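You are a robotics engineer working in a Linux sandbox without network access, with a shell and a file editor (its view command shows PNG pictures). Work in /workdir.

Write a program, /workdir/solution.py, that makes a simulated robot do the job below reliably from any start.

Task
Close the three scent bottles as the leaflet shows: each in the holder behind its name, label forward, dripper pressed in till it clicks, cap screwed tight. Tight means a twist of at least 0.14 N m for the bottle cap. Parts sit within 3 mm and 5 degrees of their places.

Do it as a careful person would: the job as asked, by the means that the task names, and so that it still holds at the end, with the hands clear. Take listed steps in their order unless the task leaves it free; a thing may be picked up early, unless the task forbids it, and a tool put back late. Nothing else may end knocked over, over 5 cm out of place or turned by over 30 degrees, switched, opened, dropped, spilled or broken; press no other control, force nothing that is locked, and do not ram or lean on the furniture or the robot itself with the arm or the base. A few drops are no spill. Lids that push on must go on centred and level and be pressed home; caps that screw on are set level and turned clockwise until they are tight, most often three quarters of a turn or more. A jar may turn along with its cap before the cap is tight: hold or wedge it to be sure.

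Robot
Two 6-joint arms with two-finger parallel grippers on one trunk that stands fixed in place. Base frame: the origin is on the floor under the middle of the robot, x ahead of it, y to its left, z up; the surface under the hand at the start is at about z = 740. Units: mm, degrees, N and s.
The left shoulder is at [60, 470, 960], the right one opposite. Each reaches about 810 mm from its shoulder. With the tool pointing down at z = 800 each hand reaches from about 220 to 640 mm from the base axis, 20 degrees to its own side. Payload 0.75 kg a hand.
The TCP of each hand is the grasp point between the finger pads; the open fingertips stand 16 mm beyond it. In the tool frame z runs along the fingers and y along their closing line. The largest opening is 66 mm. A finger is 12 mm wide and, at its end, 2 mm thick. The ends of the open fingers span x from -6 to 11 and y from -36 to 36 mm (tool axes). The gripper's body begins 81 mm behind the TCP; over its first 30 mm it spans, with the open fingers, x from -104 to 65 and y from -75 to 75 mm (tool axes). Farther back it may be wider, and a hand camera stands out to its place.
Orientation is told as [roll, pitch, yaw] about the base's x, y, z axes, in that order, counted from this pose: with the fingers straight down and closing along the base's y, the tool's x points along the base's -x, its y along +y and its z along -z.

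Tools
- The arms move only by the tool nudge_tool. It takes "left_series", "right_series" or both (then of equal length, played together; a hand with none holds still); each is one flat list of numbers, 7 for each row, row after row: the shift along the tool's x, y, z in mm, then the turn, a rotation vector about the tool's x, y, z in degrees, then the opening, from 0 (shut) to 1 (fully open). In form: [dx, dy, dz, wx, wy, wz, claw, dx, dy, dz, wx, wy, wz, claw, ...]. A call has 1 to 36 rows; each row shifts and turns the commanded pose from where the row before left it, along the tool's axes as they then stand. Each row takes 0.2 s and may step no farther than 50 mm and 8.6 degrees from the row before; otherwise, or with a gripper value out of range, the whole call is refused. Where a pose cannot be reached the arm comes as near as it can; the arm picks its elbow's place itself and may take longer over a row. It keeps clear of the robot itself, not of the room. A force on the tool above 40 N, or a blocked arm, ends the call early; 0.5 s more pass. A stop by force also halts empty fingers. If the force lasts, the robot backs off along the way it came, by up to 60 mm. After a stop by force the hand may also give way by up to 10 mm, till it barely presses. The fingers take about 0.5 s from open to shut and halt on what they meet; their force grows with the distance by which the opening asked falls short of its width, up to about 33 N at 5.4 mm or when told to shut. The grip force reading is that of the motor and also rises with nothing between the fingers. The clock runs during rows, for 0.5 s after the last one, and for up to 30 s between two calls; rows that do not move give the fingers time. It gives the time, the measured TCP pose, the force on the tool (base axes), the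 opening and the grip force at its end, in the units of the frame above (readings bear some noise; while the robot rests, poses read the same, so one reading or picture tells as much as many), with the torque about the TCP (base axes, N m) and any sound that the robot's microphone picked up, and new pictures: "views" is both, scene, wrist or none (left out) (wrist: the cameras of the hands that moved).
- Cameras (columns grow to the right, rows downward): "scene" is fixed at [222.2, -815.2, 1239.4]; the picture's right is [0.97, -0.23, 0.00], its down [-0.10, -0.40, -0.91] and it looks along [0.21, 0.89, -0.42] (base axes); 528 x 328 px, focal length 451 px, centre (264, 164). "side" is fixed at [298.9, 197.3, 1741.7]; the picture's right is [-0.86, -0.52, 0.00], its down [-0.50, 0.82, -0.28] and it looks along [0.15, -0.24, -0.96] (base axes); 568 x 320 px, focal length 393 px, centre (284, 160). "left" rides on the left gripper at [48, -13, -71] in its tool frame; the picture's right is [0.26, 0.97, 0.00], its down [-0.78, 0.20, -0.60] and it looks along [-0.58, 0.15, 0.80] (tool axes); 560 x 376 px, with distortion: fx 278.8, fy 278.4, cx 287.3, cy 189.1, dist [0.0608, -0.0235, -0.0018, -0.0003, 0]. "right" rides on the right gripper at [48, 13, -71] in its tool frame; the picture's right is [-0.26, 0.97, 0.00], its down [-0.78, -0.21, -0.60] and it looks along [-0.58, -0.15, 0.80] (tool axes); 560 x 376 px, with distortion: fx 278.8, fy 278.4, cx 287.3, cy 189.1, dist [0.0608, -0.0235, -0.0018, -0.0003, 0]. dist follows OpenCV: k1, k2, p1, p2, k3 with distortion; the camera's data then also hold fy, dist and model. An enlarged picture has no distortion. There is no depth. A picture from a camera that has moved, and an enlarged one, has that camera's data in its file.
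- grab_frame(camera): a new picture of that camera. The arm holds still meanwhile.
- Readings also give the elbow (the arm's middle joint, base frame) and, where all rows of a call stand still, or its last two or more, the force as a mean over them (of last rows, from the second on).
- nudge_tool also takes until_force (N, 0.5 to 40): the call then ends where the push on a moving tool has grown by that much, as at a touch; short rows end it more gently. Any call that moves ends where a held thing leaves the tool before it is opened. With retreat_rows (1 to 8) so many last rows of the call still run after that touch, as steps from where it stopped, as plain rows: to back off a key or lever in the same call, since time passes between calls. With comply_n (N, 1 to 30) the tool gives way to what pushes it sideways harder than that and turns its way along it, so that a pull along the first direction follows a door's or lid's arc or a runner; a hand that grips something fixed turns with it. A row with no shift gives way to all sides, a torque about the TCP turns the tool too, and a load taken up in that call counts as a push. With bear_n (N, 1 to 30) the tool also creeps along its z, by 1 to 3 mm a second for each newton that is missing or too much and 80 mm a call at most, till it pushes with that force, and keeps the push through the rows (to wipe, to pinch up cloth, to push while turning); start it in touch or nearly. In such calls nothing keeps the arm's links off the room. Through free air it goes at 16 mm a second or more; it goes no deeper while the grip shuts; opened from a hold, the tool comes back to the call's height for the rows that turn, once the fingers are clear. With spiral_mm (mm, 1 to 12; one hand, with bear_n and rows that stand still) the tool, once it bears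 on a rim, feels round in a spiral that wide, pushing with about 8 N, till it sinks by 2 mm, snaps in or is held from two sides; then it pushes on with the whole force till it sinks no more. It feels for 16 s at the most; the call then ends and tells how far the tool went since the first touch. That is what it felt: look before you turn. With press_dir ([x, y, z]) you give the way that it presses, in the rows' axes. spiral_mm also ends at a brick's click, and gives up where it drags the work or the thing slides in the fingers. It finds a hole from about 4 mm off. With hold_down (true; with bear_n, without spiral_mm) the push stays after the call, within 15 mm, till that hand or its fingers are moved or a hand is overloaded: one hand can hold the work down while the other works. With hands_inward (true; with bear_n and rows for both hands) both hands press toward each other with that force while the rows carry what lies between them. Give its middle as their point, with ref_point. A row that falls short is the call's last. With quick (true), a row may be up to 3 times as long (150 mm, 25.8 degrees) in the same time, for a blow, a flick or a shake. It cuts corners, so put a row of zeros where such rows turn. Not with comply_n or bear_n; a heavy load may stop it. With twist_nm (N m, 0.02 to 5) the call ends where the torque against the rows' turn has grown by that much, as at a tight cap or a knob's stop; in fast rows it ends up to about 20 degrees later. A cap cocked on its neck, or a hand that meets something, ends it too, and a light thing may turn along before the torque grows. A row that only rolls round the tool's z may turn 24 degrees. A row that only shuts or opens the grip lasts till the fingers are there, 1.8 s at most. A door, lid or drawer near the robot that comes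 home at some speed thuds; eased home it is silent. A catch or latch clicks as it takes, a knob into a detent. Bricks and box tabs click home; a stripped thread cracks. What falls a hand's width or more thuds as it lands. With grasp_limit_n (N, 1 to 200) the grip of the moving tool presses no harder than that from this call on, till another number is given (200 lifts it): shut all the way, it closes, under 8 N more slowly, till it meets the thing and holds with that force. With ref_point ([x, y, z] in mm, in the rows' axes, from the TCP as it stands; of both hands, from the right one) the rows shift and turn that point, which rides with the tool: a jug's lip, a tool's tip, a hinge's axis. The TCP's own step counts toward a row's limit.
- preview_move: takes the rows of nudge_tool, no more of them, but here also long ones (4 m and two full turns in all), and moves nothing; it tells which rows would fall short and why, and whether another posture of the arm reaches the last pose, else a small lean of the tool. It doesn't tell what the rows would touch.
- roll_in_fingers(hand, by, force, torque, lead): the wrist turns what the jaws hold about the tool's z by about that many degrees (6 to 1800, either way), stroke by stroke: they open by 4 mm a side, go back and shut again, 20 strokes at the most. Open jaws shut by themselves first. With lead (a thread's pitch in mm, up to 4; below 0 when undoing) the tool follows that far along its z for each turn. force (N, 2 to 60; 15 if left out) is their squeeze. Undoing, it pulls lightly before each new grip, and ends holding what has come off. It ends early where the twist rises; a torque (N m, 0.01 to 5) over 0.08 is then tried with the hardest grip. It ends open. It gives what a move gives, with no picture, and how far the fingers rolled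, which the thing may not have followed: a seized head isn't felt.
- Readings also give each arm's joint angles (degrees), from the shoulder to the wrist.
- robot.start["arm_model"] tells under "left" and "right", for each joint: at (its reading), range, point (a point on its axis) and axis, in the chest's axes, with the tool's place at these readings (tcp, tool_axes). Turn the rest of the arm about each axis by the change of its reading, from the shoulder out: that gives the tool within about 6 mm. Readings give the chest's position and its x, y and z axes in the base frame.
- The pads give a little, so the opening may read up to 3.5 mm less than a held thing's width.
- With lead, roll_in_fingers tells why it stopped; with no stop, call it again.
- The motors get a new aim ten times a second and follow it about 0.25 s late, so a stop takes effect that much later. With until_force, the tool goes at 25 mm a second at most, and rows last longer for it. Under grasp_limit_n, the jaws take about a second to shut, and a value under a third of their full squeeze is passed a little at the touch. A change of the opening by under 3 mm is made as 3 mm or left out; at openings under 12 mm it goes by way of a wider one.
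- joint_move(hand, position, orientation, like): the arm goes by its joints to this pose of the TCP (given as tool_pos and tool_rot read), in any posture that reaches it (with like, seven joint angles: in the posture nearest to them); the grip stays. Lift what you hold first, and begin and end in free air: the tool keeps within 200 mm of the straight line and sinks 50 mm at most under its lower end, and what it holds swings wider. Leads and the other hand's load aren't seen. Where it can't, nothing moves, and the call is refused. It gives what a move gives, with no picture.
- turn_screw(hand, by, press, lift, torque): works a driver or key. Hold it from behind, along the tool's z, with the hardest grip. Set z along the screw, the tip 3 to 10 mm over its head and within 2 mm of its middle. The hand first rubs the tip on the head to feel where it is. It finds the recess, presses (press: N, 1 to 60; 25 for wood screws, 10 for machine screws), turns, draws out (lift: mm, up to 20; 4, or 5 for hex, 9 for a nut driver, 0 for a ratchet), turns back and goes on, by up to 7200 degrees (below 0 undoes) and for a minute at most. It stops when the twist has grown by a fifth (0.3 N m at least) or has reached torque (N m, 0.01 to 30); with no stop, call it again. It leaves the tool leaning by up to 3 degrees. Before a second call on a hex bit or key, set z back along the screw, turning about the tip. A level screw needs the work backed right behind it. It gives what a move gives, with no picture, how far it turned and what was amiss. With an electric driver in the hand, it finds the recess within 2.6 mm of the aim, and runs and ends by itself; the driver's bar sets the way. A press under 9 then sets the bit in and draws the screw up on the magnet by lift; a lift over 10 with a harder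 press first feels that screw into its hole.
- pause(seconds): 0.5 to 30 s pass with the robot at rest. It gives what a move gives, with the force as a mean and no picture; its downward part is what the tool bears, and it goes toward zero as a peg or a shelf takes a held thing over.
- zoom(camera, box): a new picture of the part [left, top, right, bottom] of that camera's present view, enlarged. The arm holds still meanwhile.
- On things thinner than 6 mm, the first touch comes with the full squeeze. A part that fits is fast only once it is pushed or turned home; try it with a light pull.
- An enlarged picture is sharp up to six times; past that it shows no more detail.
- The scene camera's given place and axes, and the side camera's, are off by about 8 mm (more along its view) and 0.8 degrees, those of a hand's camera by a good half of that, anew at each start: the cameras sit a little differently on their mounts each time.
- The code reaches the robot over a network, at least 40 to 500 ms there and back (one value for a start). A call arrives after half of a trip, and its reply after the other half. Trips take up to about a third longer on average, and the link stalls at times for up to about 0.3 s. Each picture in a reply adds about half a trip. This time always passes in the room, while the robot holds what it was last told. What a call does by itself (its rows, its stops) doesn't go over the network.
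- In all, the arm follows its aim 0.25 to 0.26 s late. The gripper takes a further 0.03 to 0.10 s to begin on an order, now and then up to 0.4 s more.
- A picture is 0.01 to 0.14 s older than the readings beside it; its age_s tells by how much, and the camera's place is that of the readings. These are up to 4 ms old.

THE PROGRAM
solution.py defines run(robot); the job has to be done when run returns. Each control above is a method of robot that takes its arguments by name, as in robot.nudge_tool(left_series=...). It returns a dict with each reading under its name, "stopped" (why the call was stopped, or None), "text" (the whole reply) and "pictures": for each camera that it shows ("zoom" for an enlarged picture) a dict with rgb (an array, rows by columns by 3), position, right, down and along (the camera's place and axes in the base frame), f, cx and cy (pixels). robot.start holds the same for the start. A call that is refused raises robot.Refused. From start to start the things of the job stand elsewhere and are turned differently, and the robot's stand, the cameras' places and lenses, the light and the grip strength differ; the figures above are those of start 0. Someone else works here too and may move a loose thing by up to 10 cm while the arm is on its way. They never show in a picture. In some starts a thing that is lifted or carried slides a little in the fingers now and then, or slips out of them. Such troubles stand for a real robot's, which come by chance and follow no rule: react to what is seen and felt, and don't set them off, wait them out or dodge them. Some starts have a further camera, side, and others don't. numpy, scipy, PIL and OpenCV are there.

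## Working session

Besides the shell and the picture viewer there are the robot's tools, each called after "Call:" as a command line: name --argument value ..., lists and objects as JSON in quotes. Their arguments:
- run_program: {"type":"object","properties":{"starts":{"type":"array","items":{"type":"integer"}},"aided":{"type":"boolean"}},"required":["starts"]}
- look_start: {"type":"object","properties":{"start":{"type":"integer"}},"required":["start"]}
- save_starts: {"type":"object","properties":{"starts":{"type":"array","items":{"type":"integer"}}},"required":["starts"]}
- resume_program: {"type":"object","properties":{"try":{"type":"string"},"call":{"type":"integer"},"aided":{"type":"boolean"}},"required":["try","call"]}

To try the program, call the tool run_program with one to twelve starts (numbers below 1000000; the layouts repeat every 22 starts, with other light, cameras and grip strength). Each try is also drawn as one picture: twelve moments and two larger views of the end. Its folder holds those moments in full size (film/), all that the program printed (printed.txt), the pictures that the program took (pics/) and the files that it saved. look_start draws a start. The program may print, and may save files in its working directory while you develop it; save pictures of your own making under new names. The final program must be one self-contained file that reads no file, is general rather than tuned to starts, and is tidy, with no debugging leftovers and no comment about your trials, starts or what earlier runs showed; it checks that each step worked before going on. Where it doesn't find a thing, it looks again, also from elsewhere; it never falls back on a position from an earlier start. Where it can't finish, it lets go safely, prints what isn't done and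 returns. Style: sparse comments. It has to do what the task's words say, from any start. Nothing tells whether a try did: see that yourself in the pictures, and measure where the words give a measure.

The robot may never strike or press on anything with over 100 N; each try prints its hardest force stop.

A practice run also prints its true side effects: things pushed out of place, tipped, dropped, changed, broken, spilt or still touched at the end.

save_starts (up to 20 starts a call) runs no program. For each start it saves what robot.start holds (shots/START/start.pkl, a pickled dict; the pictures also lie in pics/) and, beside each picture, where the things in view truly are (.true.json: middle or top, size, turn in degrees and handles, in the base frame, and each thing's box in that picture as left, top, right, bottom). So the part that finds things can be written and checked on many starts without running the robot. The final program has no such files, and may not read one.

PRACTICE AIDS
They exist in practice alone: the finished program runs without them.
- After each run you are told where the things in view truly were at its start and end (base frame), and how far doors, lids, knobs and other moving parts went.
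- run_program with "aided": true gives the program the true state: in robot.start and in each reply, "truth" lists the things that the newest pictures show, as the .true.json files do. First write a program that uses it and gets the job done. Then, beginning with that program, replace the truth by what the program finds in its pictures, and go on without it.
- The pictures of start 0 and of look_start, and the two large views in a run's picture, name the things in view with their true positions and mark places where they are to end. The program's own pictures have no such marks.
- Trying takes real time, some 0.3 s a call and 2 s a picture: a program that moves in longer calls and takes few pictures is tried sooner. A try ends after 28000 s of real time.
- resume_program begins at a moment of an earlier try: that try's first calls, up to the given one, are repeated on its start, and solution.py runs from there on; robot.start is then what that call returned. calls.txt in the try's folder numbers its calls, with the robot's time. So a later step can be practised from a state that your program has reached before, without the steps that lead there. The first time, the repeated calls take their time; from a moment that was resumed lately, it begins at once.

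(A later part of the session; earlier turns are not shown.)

```bash
cd /workdir && cat src/a_base* src/b_shapes* src/c_view*
```

```text
"""Seat three scent bottles in their holder, press in the drippers and screw on the caps."""
import itertools
import re
from collections import namedtuple

import cv2
import numpy as np
from scipy import ndimage
from scipy.optimize import least_squares
from scipy.spatial import ConvexHull
from scipy.spatial.transform import Rotation

TABLE = 740.0
UP = np.array([0.0, 0.0, 1.0])
TOOL_DOWN = np.diag([-1.0, 1.0, -1.0])
SCENTS = ("spearmint", "eucalyptus", "rosemary")


class Trouble(Exception):
    """A step did not work out."""


# ---------------------------------------------------------------- geometry

def vec(*values):
    return np.array(values, float)


def norm(v):
    return np.linalg.norm(v, axis=-1)


def unit(v):
    return v / np.maximum(norm(v), 1e-9)[..., None]


def wrap(angle, period=360.0):
    return (angle + period / 2) % period - period / 2


def turn(degrees):
    return Rotation.from_rotvec(degrees, degrees=True).as_matrix()


def turn_of(matrix):
    return Rotation.from_matrix(matrix).as_rotvec(degrees=True)


def ramp(x, zero, one):
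    return np.clip((x - zero) / (one - zero), 0, 1)


def eased(n):
    return 0.5 - 0.5 * np.cos(np.linspace(0, np.pi, n + 1)[1:])


def heading_of(v):
    return np.degrees(np.arctan2(v[..., 1], v[..., 0]))


def tool_axes(heading, tilt):
    """Fingers leaning by tilt from straight down towards heading, their closing line level."""
    heading, tilt = np.broadcast_arrays(heading, tilt)
    angles = np.stack([-tilt, heading], -1).reshape(-1, 2)
    return (Rotation.from_euler("yz", angles, degrees=True).as_matrix() @ TOOL_DOWN).reshape(heading.shape + (3, 3))


class Pose:
    def __init__(self, R=np.eye(3), p=(0, 0, 0)):
        self.R, self.p = np.array(R, float), np.array(p, float)

    def __matmul__(self, other):
        return Pose(self.R @ other.R, self.R @ other.p + self.p)

    def __call__(self, points):
        return points @ self.R.T + self.p

    def inv(self):
        return Pose(self.R.T, -self.p @ self.R)

    def shifted(self, shift):
        return Pose(self.R, self.p + shift)

    def turned(self, degrees, pivot):
        Q = turn(degrees)
        return Pose(Q @ self.R, Q @ (self.p - pivot) + pivot)

    @property
    def yaw(self):
        return float(heading_of(self.R[:, 0]))

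    @property
    def lean(self):
        return float(np.degrees(np.arccos(np.clip(self.R[2, 2], -1, 1))))


def standing(x, y, z=TABLE, yaw=0.0):
    return Pose(turn(UP * yaw), (x, y, z))


# ---------------------------------------------------------------- shapes

DARK, AMBER, PALE = vec(-0.7, -0.7, 0), vec(-0.2, -0.9, -0.4), vec(-0.3, 0.1, 1.0)
TAG_COLOURS = (vec(-1, 1, 0), vec(-1, 0, 1), vec(1, -1.2, 0))


def ring(radius, z, n=40):
    a = np.arange(n) * 2 * np.pi / n
    return np.c_[radius * np.cos(a), radius * np.sin(a), np.full(n, z)]


def lathe(*profile):
    return np.vstack([ring(radius, z) for radius, z in profile])


def box(x, y, z):
    return np.array(list(itertools.product(x, y, z)), float)


def rounded_box(half, height, r):
    ball = unit(np.array([v for v in itertools.product((0, 0.5, 1), repeat=3) if max(v) == 1]))
    corner = ball * r + vec(half - r, half - r, height / 2 - r)
    return np.vstack([corner * s for s in box((-1, 1), (-1, 1), (-1, 1))]) + UP * height / 2


def rectangle_mark(centre, u, v, colour, step=4.0):
    """Edge samples of a flat patch with half sides u and v, seen from the side of u x v."""
    points, outward = [], []
    for a, b in ((u, v), (-u, v), (v, u), (-v, u)):
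        along = np.linspace(2.5 - norm(b), norm(b) - 2.5, int(2 * norm(b) / step))
        points += [centre + a + s * unit(b) for s in along]
        outward += [unit(a)] * len(along)
    return np.array(points), np.array(outward), unit(np.cross(u, v)), colour


def circle_mark(radius, z, colour):
    return ring(radius, z, 28), ring(1, 0, 28), UP, colour


class Shape:
    """Convex parts that make the outline, and flat marks on the surface."""

    def __init__(self, parts, colour=None, marks=()):
        self.parts, self.colour, self.marks = parts, colour, list(marks)
        self.points = np.vstack(parts)
        self.planes = [np.unique(ConvexHull(part).equations.round(3), axis=0) for part in parts]
        self.middle = (self.points.min(0) + self.points.max(0)) / 2
        self.height = self.points[:, 2].max()


HOLDER_HEIGHT, POCKET_PITCH, POCKET_HALF, TAG_AHEAD = 30.0, 72.0, 20.8, 37.0
POCKET_FLOOR, BOTTLE_HEIGHT, DRIPPER_HOME, CAP_LOOSE, CAP_TIGHT, THREAD_PITCH = 8.5, 96.0, 84.0, 88.8, 81.3, 4.0


def holder_shape(order):
    marks = []
    for slot, scent in enumerate(order):
        y = (1 - slot) * POCKET_PITCH
        marks.append(rectangle_mark(vec(-TAG_AHEAD, y, HOLDER_HEIGHT + 0.3), vec(11.05, 0, 0), vec(0, 33, 0),
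                                    TAG_COLOURS[scent]))
        marks.append(rectangle_mark(vec(0, y, HOLDER_HEIGHT), vec(POCKET_HALF, 0, 0), vec(0, POCKET_HALF, 0), DARK))
    return Shape([box((-52, 34), (-108, 108), (0, HOLDER_HEIGHT))], marks=marks)


def bottle_shape(scent=None):
    """The label is on the -x face."""
    marks = [circle_mark(7.5, BOTTLE_HEIGHT, DARK)]
    if scent is not None:
        marks.append(rectangle_mark(vec(-20.1, 0, 47.7), vec(0, 0, 20), vec(0, 16, 0), LABEL_COLOURS[scent]))
    parts = [rounded_box(20, 74, 4), lathe((18, 74), (10.7, 80)),
             lathe((10.7, 80), (11.2, 84), (11.2, 94), (10.7, BOTTLE_HEIGHT))]
    return Shape(parts, AMBER, marks)


LABEL_COLOURS = (vec(-0.5, 1, 0), vec(-0.5, 0, 1), vec(1, 0, 0))
CAP = Shape([lathe((15.2, 0), (15.2, 28.7), (14.1, 29.8))], DARK)
DRIPPER = Shape([lathe((6.2, 0), (7.2, 1.5), (7.2, 12)), lathe((10.4, 12), (10.4, 18)), lathe((4.1, 18), (2.8, 24))], PALE)
FINGER_EDGES = np.array([[[8.5, 1.7, 16], [14.9, 14.3, -14]], [[8.5, 0, 16], [-1.5, 0, 16]],
                         [[-1.5, 0, 16], [-11.2, 2.5, -14]]])
FINGER = np.array([[8.5, 0, 16], [-1.5, 0, 16], [8.5, 1.7, 16], [-1.5, 1.7, 16], [14.9, 14.3, -14], [-11.2, 14.3, -14],
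                   [22.5, 3.5, -50], [-23, 5.5, -50], [22.5, 26, -50], [-23, 26, -50]])
FINGER_ROOT = box(np.linspace(-25, 25, 6), (4, 26), (-50, -58, -66, -74, -81))


def finger_parts(opening):
    return [(part + vec(0, opening / 2, 0)) * vec(1, side, 1) for side in (-1, 1) for part in (FINGER, FINGER_ROOT)]


def block(x, y, z, step=14.0):
    """Points on the surface of a box."""
    points = box(*[np.linspace(a, b, int(abs(b - a) / step) + 2) for a, b in (x, y, z)])
    return points[((points == points.min(0)) | (points == points.max(0))).any(1)]


HAND_BODY = np.vstack([block((-18, 18), (-76, 76), (-104, -80)), block((24, 66), (-26, 26), (-100, -70)),
                       block((-105, -30), (-28, 28), (-126, -92), 20), block((-36, 36), (-36, 36), (-235, -125), 30)])


def hand_points(opening):
    edges = [(0, 4), (2, 4), (1, 5), (3, 5), (4, 8), (5, 9), (0, 6), (1, 7), (0, 1), (8, 9)]
    points = np.vstack([np.linspace(FINGER[a], FINGER[b], 5) for a, b in edges] + [FINGER_ROOT[::3]])
    return np.vstack([(points + vec(0, opening / 2, 0)) * vec(1, side, 1) for side in (-1, 1)] + [HAND_BODY])


class Body:
    """A shape at a pose; slack is the doubt in its turn (degrees) and place (mm), about its pivot and along axes."""

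    def __init__(self, shape, pose, slack=(0,) * 6, pivot=None, axes=np.eye(3)):
        self.shape, self.pose, self.slack, self.axes = shape, pose, np.array(slack, float), axes
        self.pivot = shape.middle if pivot is None else pivot
        self.match, self.seen = 0.0, 0

    def solids(self):
        return [self.pose(part) for part in self.shape.parts]

    @property
    def centre(self):
        return self.pose(self.shape.middle)

    def loosen(self, slack, pivot=None, axes=np.eye(3)):
        self.slack, self.axes = np.array(slack, float), axes
        self.pivot = self.shape.middle if pivot is None else pivot

    def covers(self, point, margin):
        local = self.pose.inv()(vec(point[0], point[1], self.centre[2]))
        return bool((np.abs(local - self.shape.middle) < np.ptp(self.shape.points, axis=0) / 2 + margin).all())

    def surroundings(self, margin):
        return self.pose(box(*zip(self.shape.points.min(0) - margin, self.shape.points.max(0) + margin)))


SHAPES = {"bottle": bottle_shape(), "dripper": DRIPPER, "cap": CAP}


class Part(Body):
    """A bottle, dripper or cap; slot is the pocket it has gone to, home that it is fast there."""

    def __init__(self, kind, pose):
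        super().__init__(SHAPES[kind], pose)
        self.kind, self.slot, self.home = kind, None, False
        self.scent, self.faces, self.doubtful = None, np.zeros((4, 4)), False

    @property
    def upright(self):
        return self.pose.lean < 12

# ---------------------------------------------------------------- pictures and model fitting

def camera_pose(picture):
    axes = np.array([picture["right"], picture["down"], picture["along"]]).T
    return Pose(Rotation.from_matrix(axes).as_matrix(), picture["position"])


def sample(image, uv, border=0.0):
    flat = np.ascontiguousarray(uv, np.float32).reshape(-1, 2)
    size = len(flat)
    grid = np.pad(flat, ((0, -size % 512 + 512), (0, 0))).reshape(-1, 512, 2)
    out = cv2.remap(image, grid, None, cv2.INTER_LINEAR, borderValue=(border,) * 3)
    return out.reshape(-1, *image.shape[2:])[:size].reshape(uv.shape[:-1] + image.shape[2:])


def depth_inside(polygon, points):
    """How far the points lie inside a convex polygon; negative outside."""
    side = unit(np.roll(polygon, -1, 0) - polygon)
    inward = np.c_[-side[:, 1], side[:, 0]]
    return (points @ inward.T - (polygon * inward).sum(1)).min(1)


class View:
    """A picture with its camera's pose; screens are solids, such as fingers, that spoil edges."""

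    def __init__(self, picture, pose=None, slack=(0,) * 6, screens=()):
        self.rgb = np.asarray(picture["rgb"])
        self.image = cv2.GaussianBlur(self.rgb.astype(np.float32), (0, 0), 0.7)
        self.focal = vec(picture["f"], picture.get("fy") or picture["f"])
        self.centre = vec(picture["cx"], picture["cy"])
        self.size = vec(self.rgb.shape[1], self.rgb.shape[0])
        dist = picture.get("dist")
        self.dist = None if dist is None else np.array(dist, float)
        self.pose = pose or camera_pose(picture)
        self.slack, self.screens = np.array(slack, float), list(screens)

    def flat(self, points):
        local = (points - self.pose.p) @ self.pose.R
        return local[..., :2] / np.maximum(local[..., 2:], 1e-3)

    def depth(self, points):
        return (points - self.pose.p) @ self.pose.R[:, 2]

    def pixel(self, xy):
        xy = np.clip(xy, -30, 30)
        if self.dist is not None:
            k1, k2, p1, p2 = self.dist[:4]
            x, y = np.clip(xy[..., 0], -2, 2), np.clip(xy[..., 1], -2, 2)
            r2 = np.minimum(x * x + y * y, 2.2)
            xy = xy * (1 + k1 * r2 + k2 * r2 * r2)[..., None] + np.stack(
                [2 * p1 * x * y + p2 * (r2 + 2 * x * x), p1 * (r2 + 2 * y * y) + 2 * p2 * x * y], -1)
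        return xy * self.focal + self.centre

    def project(self, points):
        return self.pixel(self.flat(points))

    def within(self, uv, margin=2.0):
        return ((uv >= margin) & (uv <= self.size - 1 - margin)).all(-1)

    def hull(self, points):
        """The outline of a convex solid, and the points that make it."""
        points = points[self.depth(points) > 3]
        if len(points) < 4:
            return None, None
        xy = self.flat(points)
        index = cv2.convexHull((xy * 1000).astype(np.float32), returnPoints=False)[:, 0]
        index = index[norm(xy[index] - xy[np.roll(index, 1)]) > 1e-6]
        return (xy[index], points[index]) if len(index) > 2 else (None, None)

    def covers(self, bodies):
        """All that may hide an edge: outline, the planes that face the camera, and owner."""
        found = [(self.hull(solid)[0], np.zeros((0, 4)), None) for solid in self.screens]
        for body in bodies:
            for solid, planes in zip(body.solids(), body.shape.planes):
                normals = planes[:, :3] @ body.pose.R.T
                planes = np.c_[normals, planes[:, 3] - normals @ body.pose.p]
                found.append((self.hull(solid)[0], planes[planes @ np.r_[self.pose.p, 1] > 0], body))
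        return [cover for cover in found if cover[0] is not None]

    def mask(self, solids, grow=2):
        out = np.zeros(self.rgb.shape[:2], np.uint8)
        for solid in solids:
            polygon, _ = self.hull(solid)
            if polygon is not None:
                dense = polygon[:, None] + np.linspace(0, 1, 8)[:-1, None] * (np.roll(polygon, -1, 0) - polygon)[:, None]
                cv2.fillPoly(out, [np.round(self.pixel(dense.reshape(-1, 2))).astype(np.int32)], 1)
        return cv2.dilate(out, np.ones((2 * grow + 1,) * 2, np.uint8)) > 0


def outline_samples(view, body, covers, spacing=5.0):
    """Visible edge samples of a body: points, outward directions in the picture, colour weights."""
    hulls = [view.hull(solid) for solid in body.solids()]
    if any(polygon is None for polygon, _ in hulls):
        return None
    margin = 1.5 / view.focal[0]
    points, outward, colours = [np.zeros((0, 3))], [np.zeros((0, 2))], [np.zeros((0, 3))]
    for k, (polygon, corners) in enumerate(hulls if body.shape.colour is not None else ()):
        side = np.roll(polygon, -1, 0) - polygon
        ends = np.cumsum(norm(side)) * view.focal[0]
        at = np.linspace(0, ends[-1], int(np.clip(ends[-1] / spacing, 12, 140)), endpoint=False)
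        i = np.searchsorted(ends, at, side="right")
        share = 1 - (ends[i] - at) / (norm(side)[i] * view.focal[0])
        found = corners[i] + share[:, None] * (np.roll(corners, -1, 0)[i] - corners[i])
        keep = np.ones(len(found), bool)
        for other, _ in hulls[:k] + hulls[k + 1:]:
            keep &= depth_inside(other, view.flat(found)) < -margin
        points.append(found[keep])
        outward.append(unit(side[i][keep])[:, ::-1] * vec(1, -1))
        colours.append(np.tile(body.shape.colour, (keep.sum(), 1)))
    for where, out, facing, colour in body.shape.marks:
        where, out, facing = body.pose(where), out @ body.pose.R.T, body.pose.R @ facing
        if unit(view.pose.p - where.mean(0)) @ facing > 0.22:
            xy = view.flat(where)
            across = unit(view.flat(where + 0.2 * np.cross(out, facing)) - xy)[:, ::-1] * vec(1, -1)
            points.append(where)
            outward.append(across * np.sign(((view.flat(where + 0.2 * out) - xy) * across).sum(1))[:, None])
            colours.append(np.tile(colour, (len(where), 1)))
    points, outward, colours = np.vstack(points), np.vstack(outward), np.vstack(colours)
    xy = view.flat(points)
    keep = view.within(view.pixel(xy), 4)
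    for polygon, planes, owner in covers:
        if owner is not body and keep.any():
            keep &= (depth_inside(polygon, xy) < -2.5 * margin) | (points @ planes[:, :3].T + planes[:, 3] > 0).any(1)
    return (points[keep], outward[keep], colours[keep]) if keep.sum() > 3 else None


def find_edges(view, uv, outward, colours, reach):
    """Offsets along the normals to the best colour step, and how clear each step is."""
    steps = np.arange(-np.ceil(reach) - 1.5, np.ceil(reach) + 1.6, 0.5)
    tangent = outward[:, ::-1] * vec(1, -1)
    grid = (uv[:, None, None] + steps[:, None, None] * outward[:, None, None]
            + vec(-1.2, 0, 1.2)[:, None] * tangent[:, None, None])
    profile = sample(view.image, np.clip(grid, 0, view.size - 1)).mean(2)
    change = (profile[:, :-3] - profile[:, 3:]) / (profile.mean((1, 2)) + 25)[:, None, None]
    score = np.maximum((change * colours[:, None]).sum(2), 0.35 * norm(change))
    at = (steps[:-3] + steps[3:]) / 2
    peak = np.zeros(score.shape, bool)
    peak[:, 1:-1] = (score[:, 1:-1] >= score[:, :-2]) & (score[:, 1:-1] > score[:, 2:])
    worth = np.where(peak, np.sqrt(score) * np.exp(-0.4 * (at / reach) ** 2), 0)
    rows, i = np.arange(len(uv)), np.clip(worth.argmax(1), 1, len(at) - 2)
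    before, best, after = score[rows, i - 1], score[rows, i], score[rows, i + 1]
    offset = at[i] + 0.25 * np.clip((before - after) / np.minimum(before - 2 * best + after, -1e-6), -1, 1)
    return offset, np.where(peak[rows, i], np.clip((best - 0.02) / 0.06, 0, 1), 0)


def edge_rows(view, points, outward):
    """Change of the edge offsets for a shift of the points, in pixels for each mm."""
    uv = view.project(points)
    return np.stack([((view.project(points + 0.1 * axis) - uv) * outward).sum(1) * 10 for axis in np.eye(3)], 1)


def adjust(views, bodies, reaches=(4, 2.5, 1.5, 1, 1), blockers=()):
    """Move bodies and cameras, each within its slack, till the models lie on the pictures' edges."""
    items = list(bodies) + list(views)
    anchor = bodies[0].pose(bodies[0].pivot)
    slack = np.concatenate([item.slack for item in items])
    axes = [body.axes for body in bodies] + [np.eye(3)] * len(views)
    free = slack > 0
    moved = np.zeros(len(slack))
    for reach in reaches:
        pivots = [body.pose(body.pivot) for body in bodies] + [anchor] * len(views)
        rows, offsets, weights, scales, owners = [], [], [], [], []
        for v, view in enumerate(views, len(bodies)):
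            covers = view.covers([*bodies, *blockers])
            for b, body in enumerate(bodies):
                found = outline_samples(view, body, covers)
                if found is None:
                    continue
                points, outward, colours = found
                zoom = view.focal[0] / np.median(view.depth(points))
                offset, clear = find_edges(view, view.project(points), outward, colours, np.clip(reach * zoom, 2, 30))
                shift = edge_rows(view, points, outward)
                row = np.zeros((len(points), len(slack)))
                for k, sign in ((b, 1), (v, -1)):
                    swing = np.radians(np.cross(points - pivots[k], shift))
                    row[:, 6 * k:6 * k + 6] = sign * np.c_[swing @ axes[k], shift @ axes[k]]
                rows.append(row[:, free])
                offsets.append(offset)
                weights.append(clear)
                scales.append(np.full(len(points), 0.35 + 0.1 * zoom))
                owners.append(np.full(len(points), b))
        for body in bodies:
            body.match, body.seen = 0.0, 0
        if not rows:
            return
        A, r, clear, scale, owner = (np.concatenate(x) for x in (rows, offsets, weights, scales, owners))
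        step = np.zeros(len(slack))
        rest = r
        for soft in max(reach, 1) * vec(2, 1.5, 1, 0.8, 0.7, 0.6) if free.any() else ():
            w = 0.25 * clear / scale ** 2 / (1 + (rest / (scale * soft * 1.5)) ** 2) ** 1.5
            prior = slack[free] ** -2
            step[free] = np.linalg.solve((A.T * w) @ A + np.diag(prior), (A.T * w) @ r - prior * moved[free])
            rest = r - A @ step[free]
        moved += step
        for k, item in enumerate(items):
            twist, shift = step[6 * k:6 * k + 6].reshape(2, 3) @ axes[k].T
            item.pose = item.pose.turned(twist, pivots[k]).shifted(shift)
        good = (np.abs(rest) < 2 * scale) * clear
        for b, body in enumerate(bodies):
            body.seen = int((owner == b).sum())
            body.match = float(good[owner == b].mean()) if body.seen else 0.0
```

```bash
cd /workdir && cat src/d_arm*  src/e_calib*
```

```text
# ---------------------------------------------------------------- arms

JOINTS = [0, 1, 3, 4, 5, 6]
STIFFNESS = np.radians(vec(43, 265, 227, 10, 37, 10))
WRIST_TO_TCP, UPPER_ARM, UPPER_ARM_BEND, FOREARM, MAX_OPENING = 200.0, 305.8, 11.23, 300.0, 66.0
TRAVEL_HEIGHT = 905.0
ERROR_SLACK = np.r_[[2.5] * 6, 0.1, 0.15, 0.3, 0.7, 0.7, 0.3, [5.0] * 3, [0.6] * 3, [8.0] * 3, [0.8] * 3]


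class Arm:
    """One arm. Poses are true ones; error holds what calibration found between them and the readings."""

    def __init__(self, robot, side):
        self.robot, self.side, self.sign = robot, side, 1 if side == "left" else -1
        start = robot.start
        model = start["arm_model"][side]
        chest = Pose(np.array(start["chest axes"]).T, start["chest position"])
        self.zero = np.array(model["at"])[JOINTS]
        self.pivots = chest(np.array(model["point"])[JOINTS])
        self.axes = unit(np.array(model["axis"])[JOINTS] @ chest.R.T)
        self.crosses = np.array([np.cross(np.eye(3), axis) for axis in self.axes])
        self.home = chest @ Pose(Rotation.from_matrix(np.array(model["tool_axes"]).T).as_matrix(), model["tcp"])
        self.first_picture = start["pictures"][side]
        self.mount = self.home.inv() @ camera_pose(self.first_picture)
        self.set_error(np.zeros(len(ERROR_SLACK)))
        self.lag = {1: vec(0.2, 0.6, 0.45, 0.25, 0.3, 0.35), -1: -vec(0.2, 1.7, 0.45, 0.25, 0.3, 0.35)}
        self.q, self.held, self.grasp, self.clicked = self.zero.copy(), None, None, False
        self.read(start)
        self.command, self.aim = self.q.copy(), self.chain(self.q)[0]
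        self.claw, self.lost_aim = min(self.opening / MAX_OPENING, 1.0), False

    # kinematics

    def set_error(self, error):
        self.error = error
        self.base = Pose().turned(error[9:12], self.pivots[1]).shifted(error[12:15])
        self.camera = Pose(turn(error[15:18]) @ self.mount.R, self.mount.p + error[18:21])
        self.shoulder = self.base(self.pivots[1])

    def chain(self, q):
        """The tool's pose as the readings have it, with each joint's pivot and axis."""
        angle = np.radians(q - self.zero)[:, None, None]
        turns = np.eye(3) + np.sin(angle) * self.crosses + (1 - np.cos(angle)) * (self.crosses @ self.crosses)
        R, p = np.eye(3), np.zeros(3)
        pivots, axes = np.empty((6, 3)), np.empty((6, 3))
        for j in range(6):
            pivots[j], axes[j] = R @ self.pivots[j] + p, R @ self.axes[j]
            R = R @ turns[j]
            p = pivots[j] - R @ self.pivots[j]
        return Pose(R @ self.home.R, R @ self.home.p + p), pivots, axes

    def jacobian(self, q):
        tool, pivots, axes = self.chain(q)
        return np.vstack([np.cross(axes, tool.p - pivots).T, axes.T])

    def weight_torques(self, q):
        tool, pivots, axes = self.chain(q)
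        centres = np.array([(pivots[1] + 2 * pivots[2]) / 3, (pivots[2] + pivots[4]) / 2, (pivots[4] + tool.p) / 2])
        return vec(*[np.cross((centres[k:] - pivots[j]).sum(0), -0.008 * UP) @ axes[j]
                     for k, j in enumerate((1, 2, 4))])

    def forward(self, q, torques=None):
        true = q + self.error[:6]
        true[[1, 2, 4]] += self.error[6:9] * (self.weight_torques(q) if torques is None else torques)
        return self.base @ self.chain(true)[0] @ Pose(p=self.error[21:24])

    def solve(self, pose, q, forward=None):
        q = np.array(q, float)
        for _ in range(25):
            now = (forward or self.forward)(q)
            miss = np.r_[(pose.p - now.p) / 200, np.radians(turn_of(pose.R @ now.R.T))]
            if np.abs(miss).max() < 3e-5:
                return q
            J = self.jacobian(q) / vec(200, 200, 200, 1, 1, 1)[:, None]
            step = np.degrees(np.linalg.solve(J.T @ J + 1e-5 * np.eye(6), J.T @ miss))
            q += step * min(1, 15 / np.abs(step).max())
        raise Trouble(f"the {self.side} arm cannot reach {pose.p.round()}")

    def posture(self, p, R):
        """Joint angles, elbow up and wrist bent down, for tool poses; also the wrist's distance from the shoulder."""
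        wrist = p - WRIST_TO_TCP * R[..., 2] - self.shoulder
        span = norm(wrist)
        reach = np.clip(span, 50, UPPER_ARM + FOREARM - 1)
        azimuth, drop = heading_of(wrist), np.degrees(np.arccos(wrist[..., 2] / span))
        upper = drop - np.degrees(np.arccos((reach ** 2 + UPPER_ARM ** 2 - FOREARM ** 2) / (2 * reach * UPPER_ARM)))
        fore = drop + np.degrees(np.arccos((reach ** 2 + FOREARM ** 2 - UPPER_ARM ** 2) / (2 * reach * FOREARM)))
        W = np.swapaxes(tool_axes(azimuth, 180 - fore), -1, -2) @ R
        roll, spin = heading_of(W[..., 2]), np.degrees(np.arctan2(W[..., 2, 1], -W[..., 2, 0]))
        pitch = np.degrees(np.arccos(np.clip(W[..., 2, 2], -1, 1)))
        shoulder = upper - UPPER_ARM_BEND
        q = np.stack([-self.sign * azimuth, shoulder, fore - shoulder, -self.sign * roll, pitch, -self.sign * spin], -1)
        return q - self.error[:6], span

    def strain(self, p, R):
        """How awkward tool poses are for the arm: 0 at ease, infinite out of its range."""
        q, span = self.posture(p, R)
        limits = ((span, 535, 597), (span, 300, 230), (q[..., 1], 62, 69.5), (np.abs(q[..., 3]), 50, 100),
                  (q[..., 4], 40, 7), (q[..., 4], 100, 122), (np.abs(q[..., 5]), 90, 168))
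        shares = np.array([ramp(value, easy, limit) for value, easy, limit in limits])
        return np.where(shares.max(0) < 1, (2 * shares ** 2 + 4 * shares ** 6).sum(0), np.inf)

    # readings and rows

    def read(self, reply):
        self.reply = reply
        angles = reply[self.side + "_tool_rot"]
        told = Pose(Rotation.from_euler("xyz", angles, degrees=True).as_matrix() @ TOOL_DOWN, reply[self.side + "_tool_pos"])
        q = np.array(reply[self.side + "_joint angles"])[JOINTS]
        J = self.jacobian(q) / vec(1, 1, 1, 0.004, 0.004, 0.004)[:, None]
        now = self.chain(q)[0]
        miss = np.r_[told.p - now.p, np.radians(turn_of(told.R @ now.R.T)) / 0.004]
        self.q = q + np.degrees(np.linalg.solve(J.T @ J + 4e3 * np.eye(6), J.T @ miss))
        self.opening, self.grip = reply[self.side + "_opening"], reply[self.side + "_finger_force"]
        self.force = np.array(reply[self.side + "_wrist_force"], float)
        for sound in re.findall("snap|click|pop", str(reply.get("heard"))):
            self.clicked = sound != "pop"
        self.torque = np.array(reply[self.side + "_wrist_torque"], float)

    @property
    def pose(self):
        return self.forward(self.q)

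    @property
    def attitude(self):
        """Heading and tilt of the tool."""
        R = self.pose.R
        heading = float(heading_of(np.cross(R[:, 1], UP)))
        return heading, float(np.degrees(np.arctan2(R[:, 2] @ turn(UP * heading)[:, 0], -R[2, 2])))

    def send(self, commands, still=0, **options):
        """Play joint commands as rows, one or more for each. Returns why the call stopped, or None."""
        rows, aims = [], []
        aim = self.aim
        for command in commands:
            target = self.chain(command)[0]
            shift, twist = target.p - aim.p, turn_of(aim.R.T @ target.R)
            n = int(max(norm(shift) / 45, norm(twist) / 8)) + 1
            for _ in range(n):
                rows.append([*(aim.R.T @ shift / n), *(twist / n), self.claw])
                aim = Pose(aim.R @ turn(twist / n), aim.p + shift / n)
                aims.append((aim, command))
        rows += [[0] * 6 + [self.claw]] * still
        aims += [(aim, commands[-1] if len(commands) else self.command)] * still
        for i in range(0, len(rows), 36):
            series = [float(x) for row in rows[i:i + 36] for x in row]
            self.read(self.robot.nudge_tool(**{self.side + "_series": series}, **options))
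            self.aim, self.command = aims[min(i + 36, len(rows)) - 1]
            if self.reply["stopped"]:
                self.command, self.aim, self.lost_aim = self.q.copy(), self.chain(self.q)[0], True
                return self.reply["stopped"]
        return None

    def regain_aim(self):
        """In free air, after a stop: make the commanded pose a known one again."""
        if self.lost_aim:
            aim = self.chain(self.q)[0]
            angles = Rotation.from_matrix(aim.R @ TOOL_DOWN).as_euler("xyz", degrees=True)
            try:
                reply = self.robot.joint_move(hand=self.side, position=aim.p.tolist(), orientation=angles.tolist(),
                                              like=list(self.reply[self.side + "_joint angles"]))
            except self.robot.Refused:
                return
            self.command, self.aim, self.lost_aim = self.q.copy(), aim, False
            self.read(reply)

    def edge(self, way):
        return np.where(way > 0, self.lag[1], self.lag[-1])

    def give(self, q, force=(0, 0, 0), torque=(0, 0, 0)):
        """The joint offsets that make the tool exert this force and torque."""
        return self.jacobian(q).T @ np.r_[np.array(force) / 1000, torque] / STIFFNESS

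    def follow(self, poses, force=(0, 0, 0), learn=True, **options):
        """Go through the poses, a row each, leading every joint by its friction lag."""
        path = [self.q]
        for pose in poses:
            path.append(self.solve(pose, path[-1]))
        lead = np.clip(self.command - self.q, self.lag[-1], self.lag[1])
        commands = []
        for before, q in zip(path, path[1:]):
            lead = lead + (self.edge(q - before) - lead) * np.clip(np.abs(q - before) / 0.06, 0, 1)
            commands.append(q + lead + self.give(q, force))
        stopped = self.send(commands, **options)
        if learn and not stopped and len(path) > 3:
            way = np.sign(path[-1] - path[-2])
            self.learn(way, (way * (path[-1] - path[-4]) > 0.3) & (way * (path[-1] - path[0]) > 1), 0.4)
        return stopped

    def learn(self, way, moved, rate):
        for j in np.flatnonzero(moved):
            lag = self.lag[int(way[j])]
            lag[j] += rate * (way[j] * np.clip(way[j] * (self.command[j] - self.q[j]), -0.3, 3.5) - lag[j])

    def miss(self, target, point=(0, 0, 0)):
        now, point = self.pose, np.array(point, float)
        return target(point) - now(point), turn_of(target.R @ now.R.T)

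    def correct(self, target, point=(0, 0, 0), gain=(0.8, 0.8, 0.6)):
        """One step of feedback towards a pose close by."""
        now = self.pose
        shift, twist = self.miss(target, point)
        twist = 0.5 * twist * np.clip(1 - 0.4 / (norm(twist) + 1e-6), 0, 1)
        step = self.solve(now.turned(twist, now(np.array(point, float))).shifted(shift * gain), self.q) - self.q
        command = self.command + step
        if abs(step[0]) > 0.012:
            way = int(np.sign(step[0]))
            command[0] = way * max(way * command[0], way * (self.q[0] + step[0] + 0.8 * self.lag[way][0]))
        if abs(step[1]) > 0.09:
            way = int(np.sign(step[1]))
            command[1] += way * np.clip(way * (self.q[1] + self.lag[way][1] - command[1]) - 0.3, 0, 0.5)
        self.check(self.send([command]))

    def settle(self, target, point=(0, 0, 0), level=0.4, height=1.5, degrees=1.0, tries=14):
        for attempt in range(tries):
            shift, twist = self.miss(target, point)
            allowed = 1 + attempt / tries
            if norm(shift[:2]) < level * allowed and abs(shift[2]) < height * allowed and norm(twist) < degrees * allowed:
                note("settled", attempt, shift, twist)
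                return True
            self.correct(target, point)
        note("unsettled", shift, twist)
        return False

    def check(self, stopped):
        if stopped:
            raise Trouble(f"the {self.side} arm was stopped: {stopped}")

    def line(self, target, speed=30.0, start=None):
        """Poses on the straight way to a target, easing in and out."""
        start = start or self.pose
        shift, twist = target.p - start.p, turn_of(target.R @ start.R.T)
        n = int(1.5 * max(norm(shift) / speed, 4 * norm(twist) / speed)) + 2
        return [Pose(turn(twist * s) @ start.R, start.p + shift * s) for s in eased(n)]

    def move(self, target, speed=30.0):
        self.check(self.follow(self.line(target, speed)))

    def lower(self, target, point, entry=0.0, until=-6.0, tolerance=0.35):
        """Creep down the vertical through a pose till the tool bears on something, or is until above the pose.

        It waits just above the entry till it is in line. Returns how far above the pose it ends."""
        before, waits = np.inf, 0
        for _ in range(90):
            shift = self.miss(target, point)[0]
            gap = -shift[2]
            trace(shift, self.force[2])
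            if gap < until + 0.7 or (before - gap < 0.35 and self.force[2] > 8 * self.lag[1][1] + 4.5):
                break
            step = 3.0 if gap < entry - 3 else np.clip(gap - max(entry + 2, until), 1.3, 3)
            if -0.2 < gap - entry < 3 and norm(shift[:2]) > tolerance * (1 + waits / 8):
                step, waits = 0.5 * (gap - entry - 2), waits + 1
            before = gap
            self.correct(target.shifted(UP * (gap - step)), point, (0.8, 0.8, 1))
        note("lower", traced())
        return gap

    def bear(self, force):
        """Stay in place with the motors pushing down by this much."""
        return self.send([self.q + self.give(self.q, -UP * force)])

    def route(self, start, target, speed=35.0):
        """Poses from start to target: the tip goes straight and the wrist's joints turn evenly."""
        (q0, _), (q1, _) = self.posture(start.p, start.R), self.posture(target.p, target.R)
        q0, q1 = self.solve(start, q0), self.solve(target, q1)
        n = int(1.5 * max(norm(target.p - start.p), 4 * np.abs(q1 - q0).max()) / speed) + 2
        poses = []
        for s in eased(n)[:-1]:
            q, p = q0 + s * (q1 - q0), start.p + s * (target.p - start.p)
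            for _ in range(4):
                R = self.forward(q).R
                pose = self.pulled_in(Pose(R, p), 595)
                q[:3] = self.posture(pose.p, R)[0][:3]
            poses.append(pose)
        return poses + [target]

    def raised(self, pose, height):
        return self.pulled_in(pose.shifted(UP * max(height - pose.p[2], 0)), 598)

    def travel(self, target):
        """Take the empty hand up, over everything and down to a pose."""
        if self.pose.p[2] < TRAVEL_HEIGHT - 12:
            self.move(self.raised(self.pose, TRAVEL_HEIGHT), 15)
        self.regain_aim()
        over = self.raised(target, TRAVEL_HEIGHT)
        down = self.line(target, 20, over) if target.p[2] < TRAVEL_HEIGHT else []
        self.check(self.follow(self.route(self.pose, over, 40) + down))

    def pulled_in(self, pose, span):
        """The pose, drawn level towards the shoulder as far as needed to bring the wrist within a span."""
        wrist = pose.p - WRIST_TO_TCP * pose.R[:, 2] - self.shoulder
        excess = norm(wrist[:2]) - np.sqrt(max(span ** 2 - wrist[2] ** 2, 1))
        return pose.shifted(-max(excess, 0) * unit(wrist * vec(1, 1, 0)))

    def set_opening(self, millimetres, **options):
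        claw = float(np.clip(millimetres / MAX_OPENING, 0, 1))
        if abs(claw - self.claw) > 0.01 or abs(self.opening - millimetres) > 3:
            self.claw = claw
            self.send([], still=2, **options)

    # pictures

    def finger_solids(self):
        pose = self.pose
        return [pose(part) for part in finger_parts(self.opening)]

    def snap(self, region=None):
        """A picture of the hand's camera; enlarged to the given points, if any."""
        self.read(self.robot.pause(seconds=0.5))
        pose = self.pose @ self.camera
        if region is None:
            picture = self.robot.grab_frame(camera=self.side)["pictures"][self.side]
        else:
            whole = View(self.first_picture, pose)
            uv = np.clip(whole.project(region), 0, whole.size)
            half = np.maximum((uv.max(0) - uv.min(0)) / 2, whole.size / 10)
            centre = np.clip((uv.max(0) + uv.min(0)) / 2, half, whole.size - half)
            frame = [int(round(x)) for x in (*(centre - half), *(centre + half))]
            picture = self.robot.zoom(camera=self.side, box=frame)["pictures"]["zoom"]
        view = View(picture, pose, screens=self.finger_solids())
        view.arm, view.q, view.opening = self, self.q, self.opening
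        return view


# ---------------------------------------------------------------- calibration on the holder

def plane_grid(x, y, z, step):
    X, Y = np.meshgrid(np.arange(x[0], x[1], step), np.arange(y[0], y[1], step), indexing="ij")
    return np.stack([X, Y, np.full(X.shape, float(z))], -1)


def tag_masks(image):
    r, g, b = np.moveaxis(image / (image.sum(-1, keepdims=True) + 30), -1, 0)
    return [(g - r > 0.04) & (g - b > 0.04), (b - r > 0.08) & (b - g > 0.01), (r - g > 0.2) & (g - b < 0.09)]


def spot_holder(view, orders, x=(350, 700), y=(-330, 280), yaws=range(-20, 21, 4)):
    """Search for the row of three name tags. Returns score, colour order, pose and apparent scale."""
    grid = plane_grid(x, y, TABLE + HOLDER_HEIGHT, 2.0)
    masks = [mask.astype(np.float32) for mask in tag_masks(sample(view.image, view.project(grid)))]
    dx, dy = np.meshgrid(np.arange(-20, 21) * 2.0, np.arange(-24, 25) * 2.0, indexing="ij")
    best = (0.0, None, None, 1.0)
    for yaw, scale in itertools.product(yaws, (0.9, 1.0, 1.1)):
        R = turn(UP * yaw)
        across, along = np.abs(dx * R[0, 0] + dy * R[1, 0]) / scale, np.abs(dx * R[0, 1] + dy * R[1, 1]) / scale
        inside, near = (across < 11) & (along < 33), (across < 18) & (along < 40)
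        kernel = (np.where(inside, 1, -1.0 * near) / inside.sum()).astype(np.float32)
        fits = [np.clip(cv2.filter2D(mask, -1, kernel, borderType=cv2.BORDER_CONSTANT), -0.2, 1) for mask in masks]
        pitch = np.round(R[:2, 1] * POCKET_PITCH * scale / 2).astype(int)
        for order in orders:
            score = sum(np.roll(fits[scent], pitch * (slot - 1), (0, 1)) for slot, scent in enumerate(order))
            if score.max() > best[0]:
                tag = grid[np.unravel_index(score.argmax(), score.shape)]
                best = (float(score.max()), order, Pose(R, tag + R @ vec(TAG_AHEAD, 0, -HOLDER_HEIGHT)), scale)
    return best


def fit_fingers(views):
    """Where the open fingertips are in the camera's own axes, from pictures with changing background."""
    arm, opening = views[0].arm, views[0].opening
    view = View(arm.first_picture, arm.mount)
    view.image = np.mean([v.image for v in views], 0)
    share = np.linspace(0.12, 0.88, 12)[:, None]
    lines = [(edge + vec(0, opening / 2, 0)) * vec(1, side, 1) for side in (-1, 1) for edge in FINGER_EDGES]
    points = np.vstack([a + share * (b - a) for a, b in lines])
    ahead = points + np.repeat([unit(b - a) for a, b in lines], len(share), 0)
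    inside = np.repeat([vec(2, side * (opening / 2 + 2), 0) for side in (-1, 1)], 3 * len(share), 0)

    def outward():
        normal = unit(view.project(ahead) - view.project(points))[:, ::-1] * vec(1, -1)
        return normal * np.sign(((view.project(points) - view.project(inside)) * normal).sum(1))[:, None]

    def place(x):
        view.pose = Pose(turn(x[:3]) @ arm.mount.R, arm.mount.p + x[3:])

    grey = cv2.GaussianBlur(np.log(view.image[..., 0] + 20), (0, 0), 1.5)
    shifts = box(np.arange(-20, 21, 1.5), np.arange(-14, 15, 1.0), np.arange(-22, 23, 1.5))
    uv, normal = view.project(points[::2] - shifts[:, None]), outward()[::2]
    contrast = np.minimum(sample(grey, uv + 3 * normal) - sample(grey, uv - 3 * normal), 0.6).mean(1)
    x = np.r_[0, 0, 0, shifts[contrast.argmax()]]
    for reach in (6, 4, 3, 2):
        place(x)
        uv, normal = view.project(points), outward()
        offset, clear = find_edges(view, uv, normal, np.tile(DARK, (len(uv), 1)), reach)

        def residual(x):
            place(x)
            return np.r_[(((view.project(points) - uv) * normal).sum(1) - offset) * clear, 1.5 * x[:3]]

        x = least_squares(residual, x, loss="soft_l1", f_scale=0.3).x
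    place(x)
    tips = np.array([[3.5, -opening / 2, 16], [3.5, opening / 2, 16]])
    return tips, view.pose.inv()(tips), view.pose


def guess_camera(view, holder, order):
    """A first guess of a camera's pose from the name tags in its picture, or None."""
    x, y = holder.pose.p[:2]
    score, _, seen, scale = spot_holder(view, [order], (x - 140, x + 70), (y - 200, y + 200),
                                        holder.pose.yaw + np.arange(-9, 10, 3))
    if score < 0.9:
        return None
    top, local = UP * HOLDER_HEIGHT, seen.inv() @ view.pose
    return holder.pose @ Pose(local.R, top + (local.p - top) / scale)


def locate_camera(wide, close, pose, mount, holder):
    """The camera's pose in the holder's axes, from a wide and an enlarged picture; None if it is unclear."""
    for view, reaches in ((wide, (6, 5, 4)), (wide, (3, 2, 1.5)), (close, (2, 1.5, 1, 0.7))):
        view.pose, view.slack = pose, vec(5, 5, 5, 20, 20, 20)
        view.screens = [(pose @ mount.inv())(part) for part in finger_parts(view.opening)]
        adjust([view], [holder], reaches)
        pose = view.pose
    return holder.pose.inv() @ pose if holder.match > 0.55 and holder.seen > 110 else None


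def calibrate(arms, sights, fingers, holder):
    """Fit both arms' errors, and the holder's place, to camera poses measured against the holder."""
    n = len(ERROR_SLACK)
    centre = UP * HOLDER_HEIGHT
    torques = [view.arm.weight_torques(view.q) for view, _ in sights]

    def residual(x):
        placed = standing(x[0], x[1], TABLE, x[2]).inv()
        out = []
        for k, arm in enumerate(arms):
            arm.set_error(x[3 + k * n:3 + (k + 1) * n])
            tips, measured, _ = fingers[arm.side]
            out += [arm.error / ERROR_SLACK, (arm.camera.inv()(tips) - measured).ravel() / 0.2]
        for (view, measured), torque in zip(sights, torques):
            camera = placed @ view.arm.forward(view.q, torque) @ view.arm.camera
            out += [(camera.inv()(centre) - measured.inv()(centre)) / 0.4, turn_of(camera.R @ measured.R.T) / 0.12]
        return np.concatenate(out)

    x = np.r_[holder.pose.p[:2], holder.pose.yaw, np.concatenate([arm.error for arm in arms])]
    scale, weights = np.r_[5, 5, 1, ERROR_SLACK, ERROR_SLACK], np.ones(len(residual(x)))
    for soft in (1e3, 1e3, 12, 6, 4, 3, 3, 3):
        now = residual(x)
        weights[-6 * len(sights):] = 1 / np.sqrt(1 + (now[-6 * len(sights):] / soft) ** 2)
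        slopes = np.array([(residual(x + 0.01 * step) - now) / 0.01 for step in np.diag(scale)])
        x = x - scale * np.linalg.lstsq((slopes * weights).T, now * weights, rcond=None)[0]
    misses = residual(x)[-6 * len(sights):].reshape(-1, 6)
    holder.pose = standing(x[0], x[1], TABLE, x[2])
    return np.sqrt((misses ** 2).mean(1))
```

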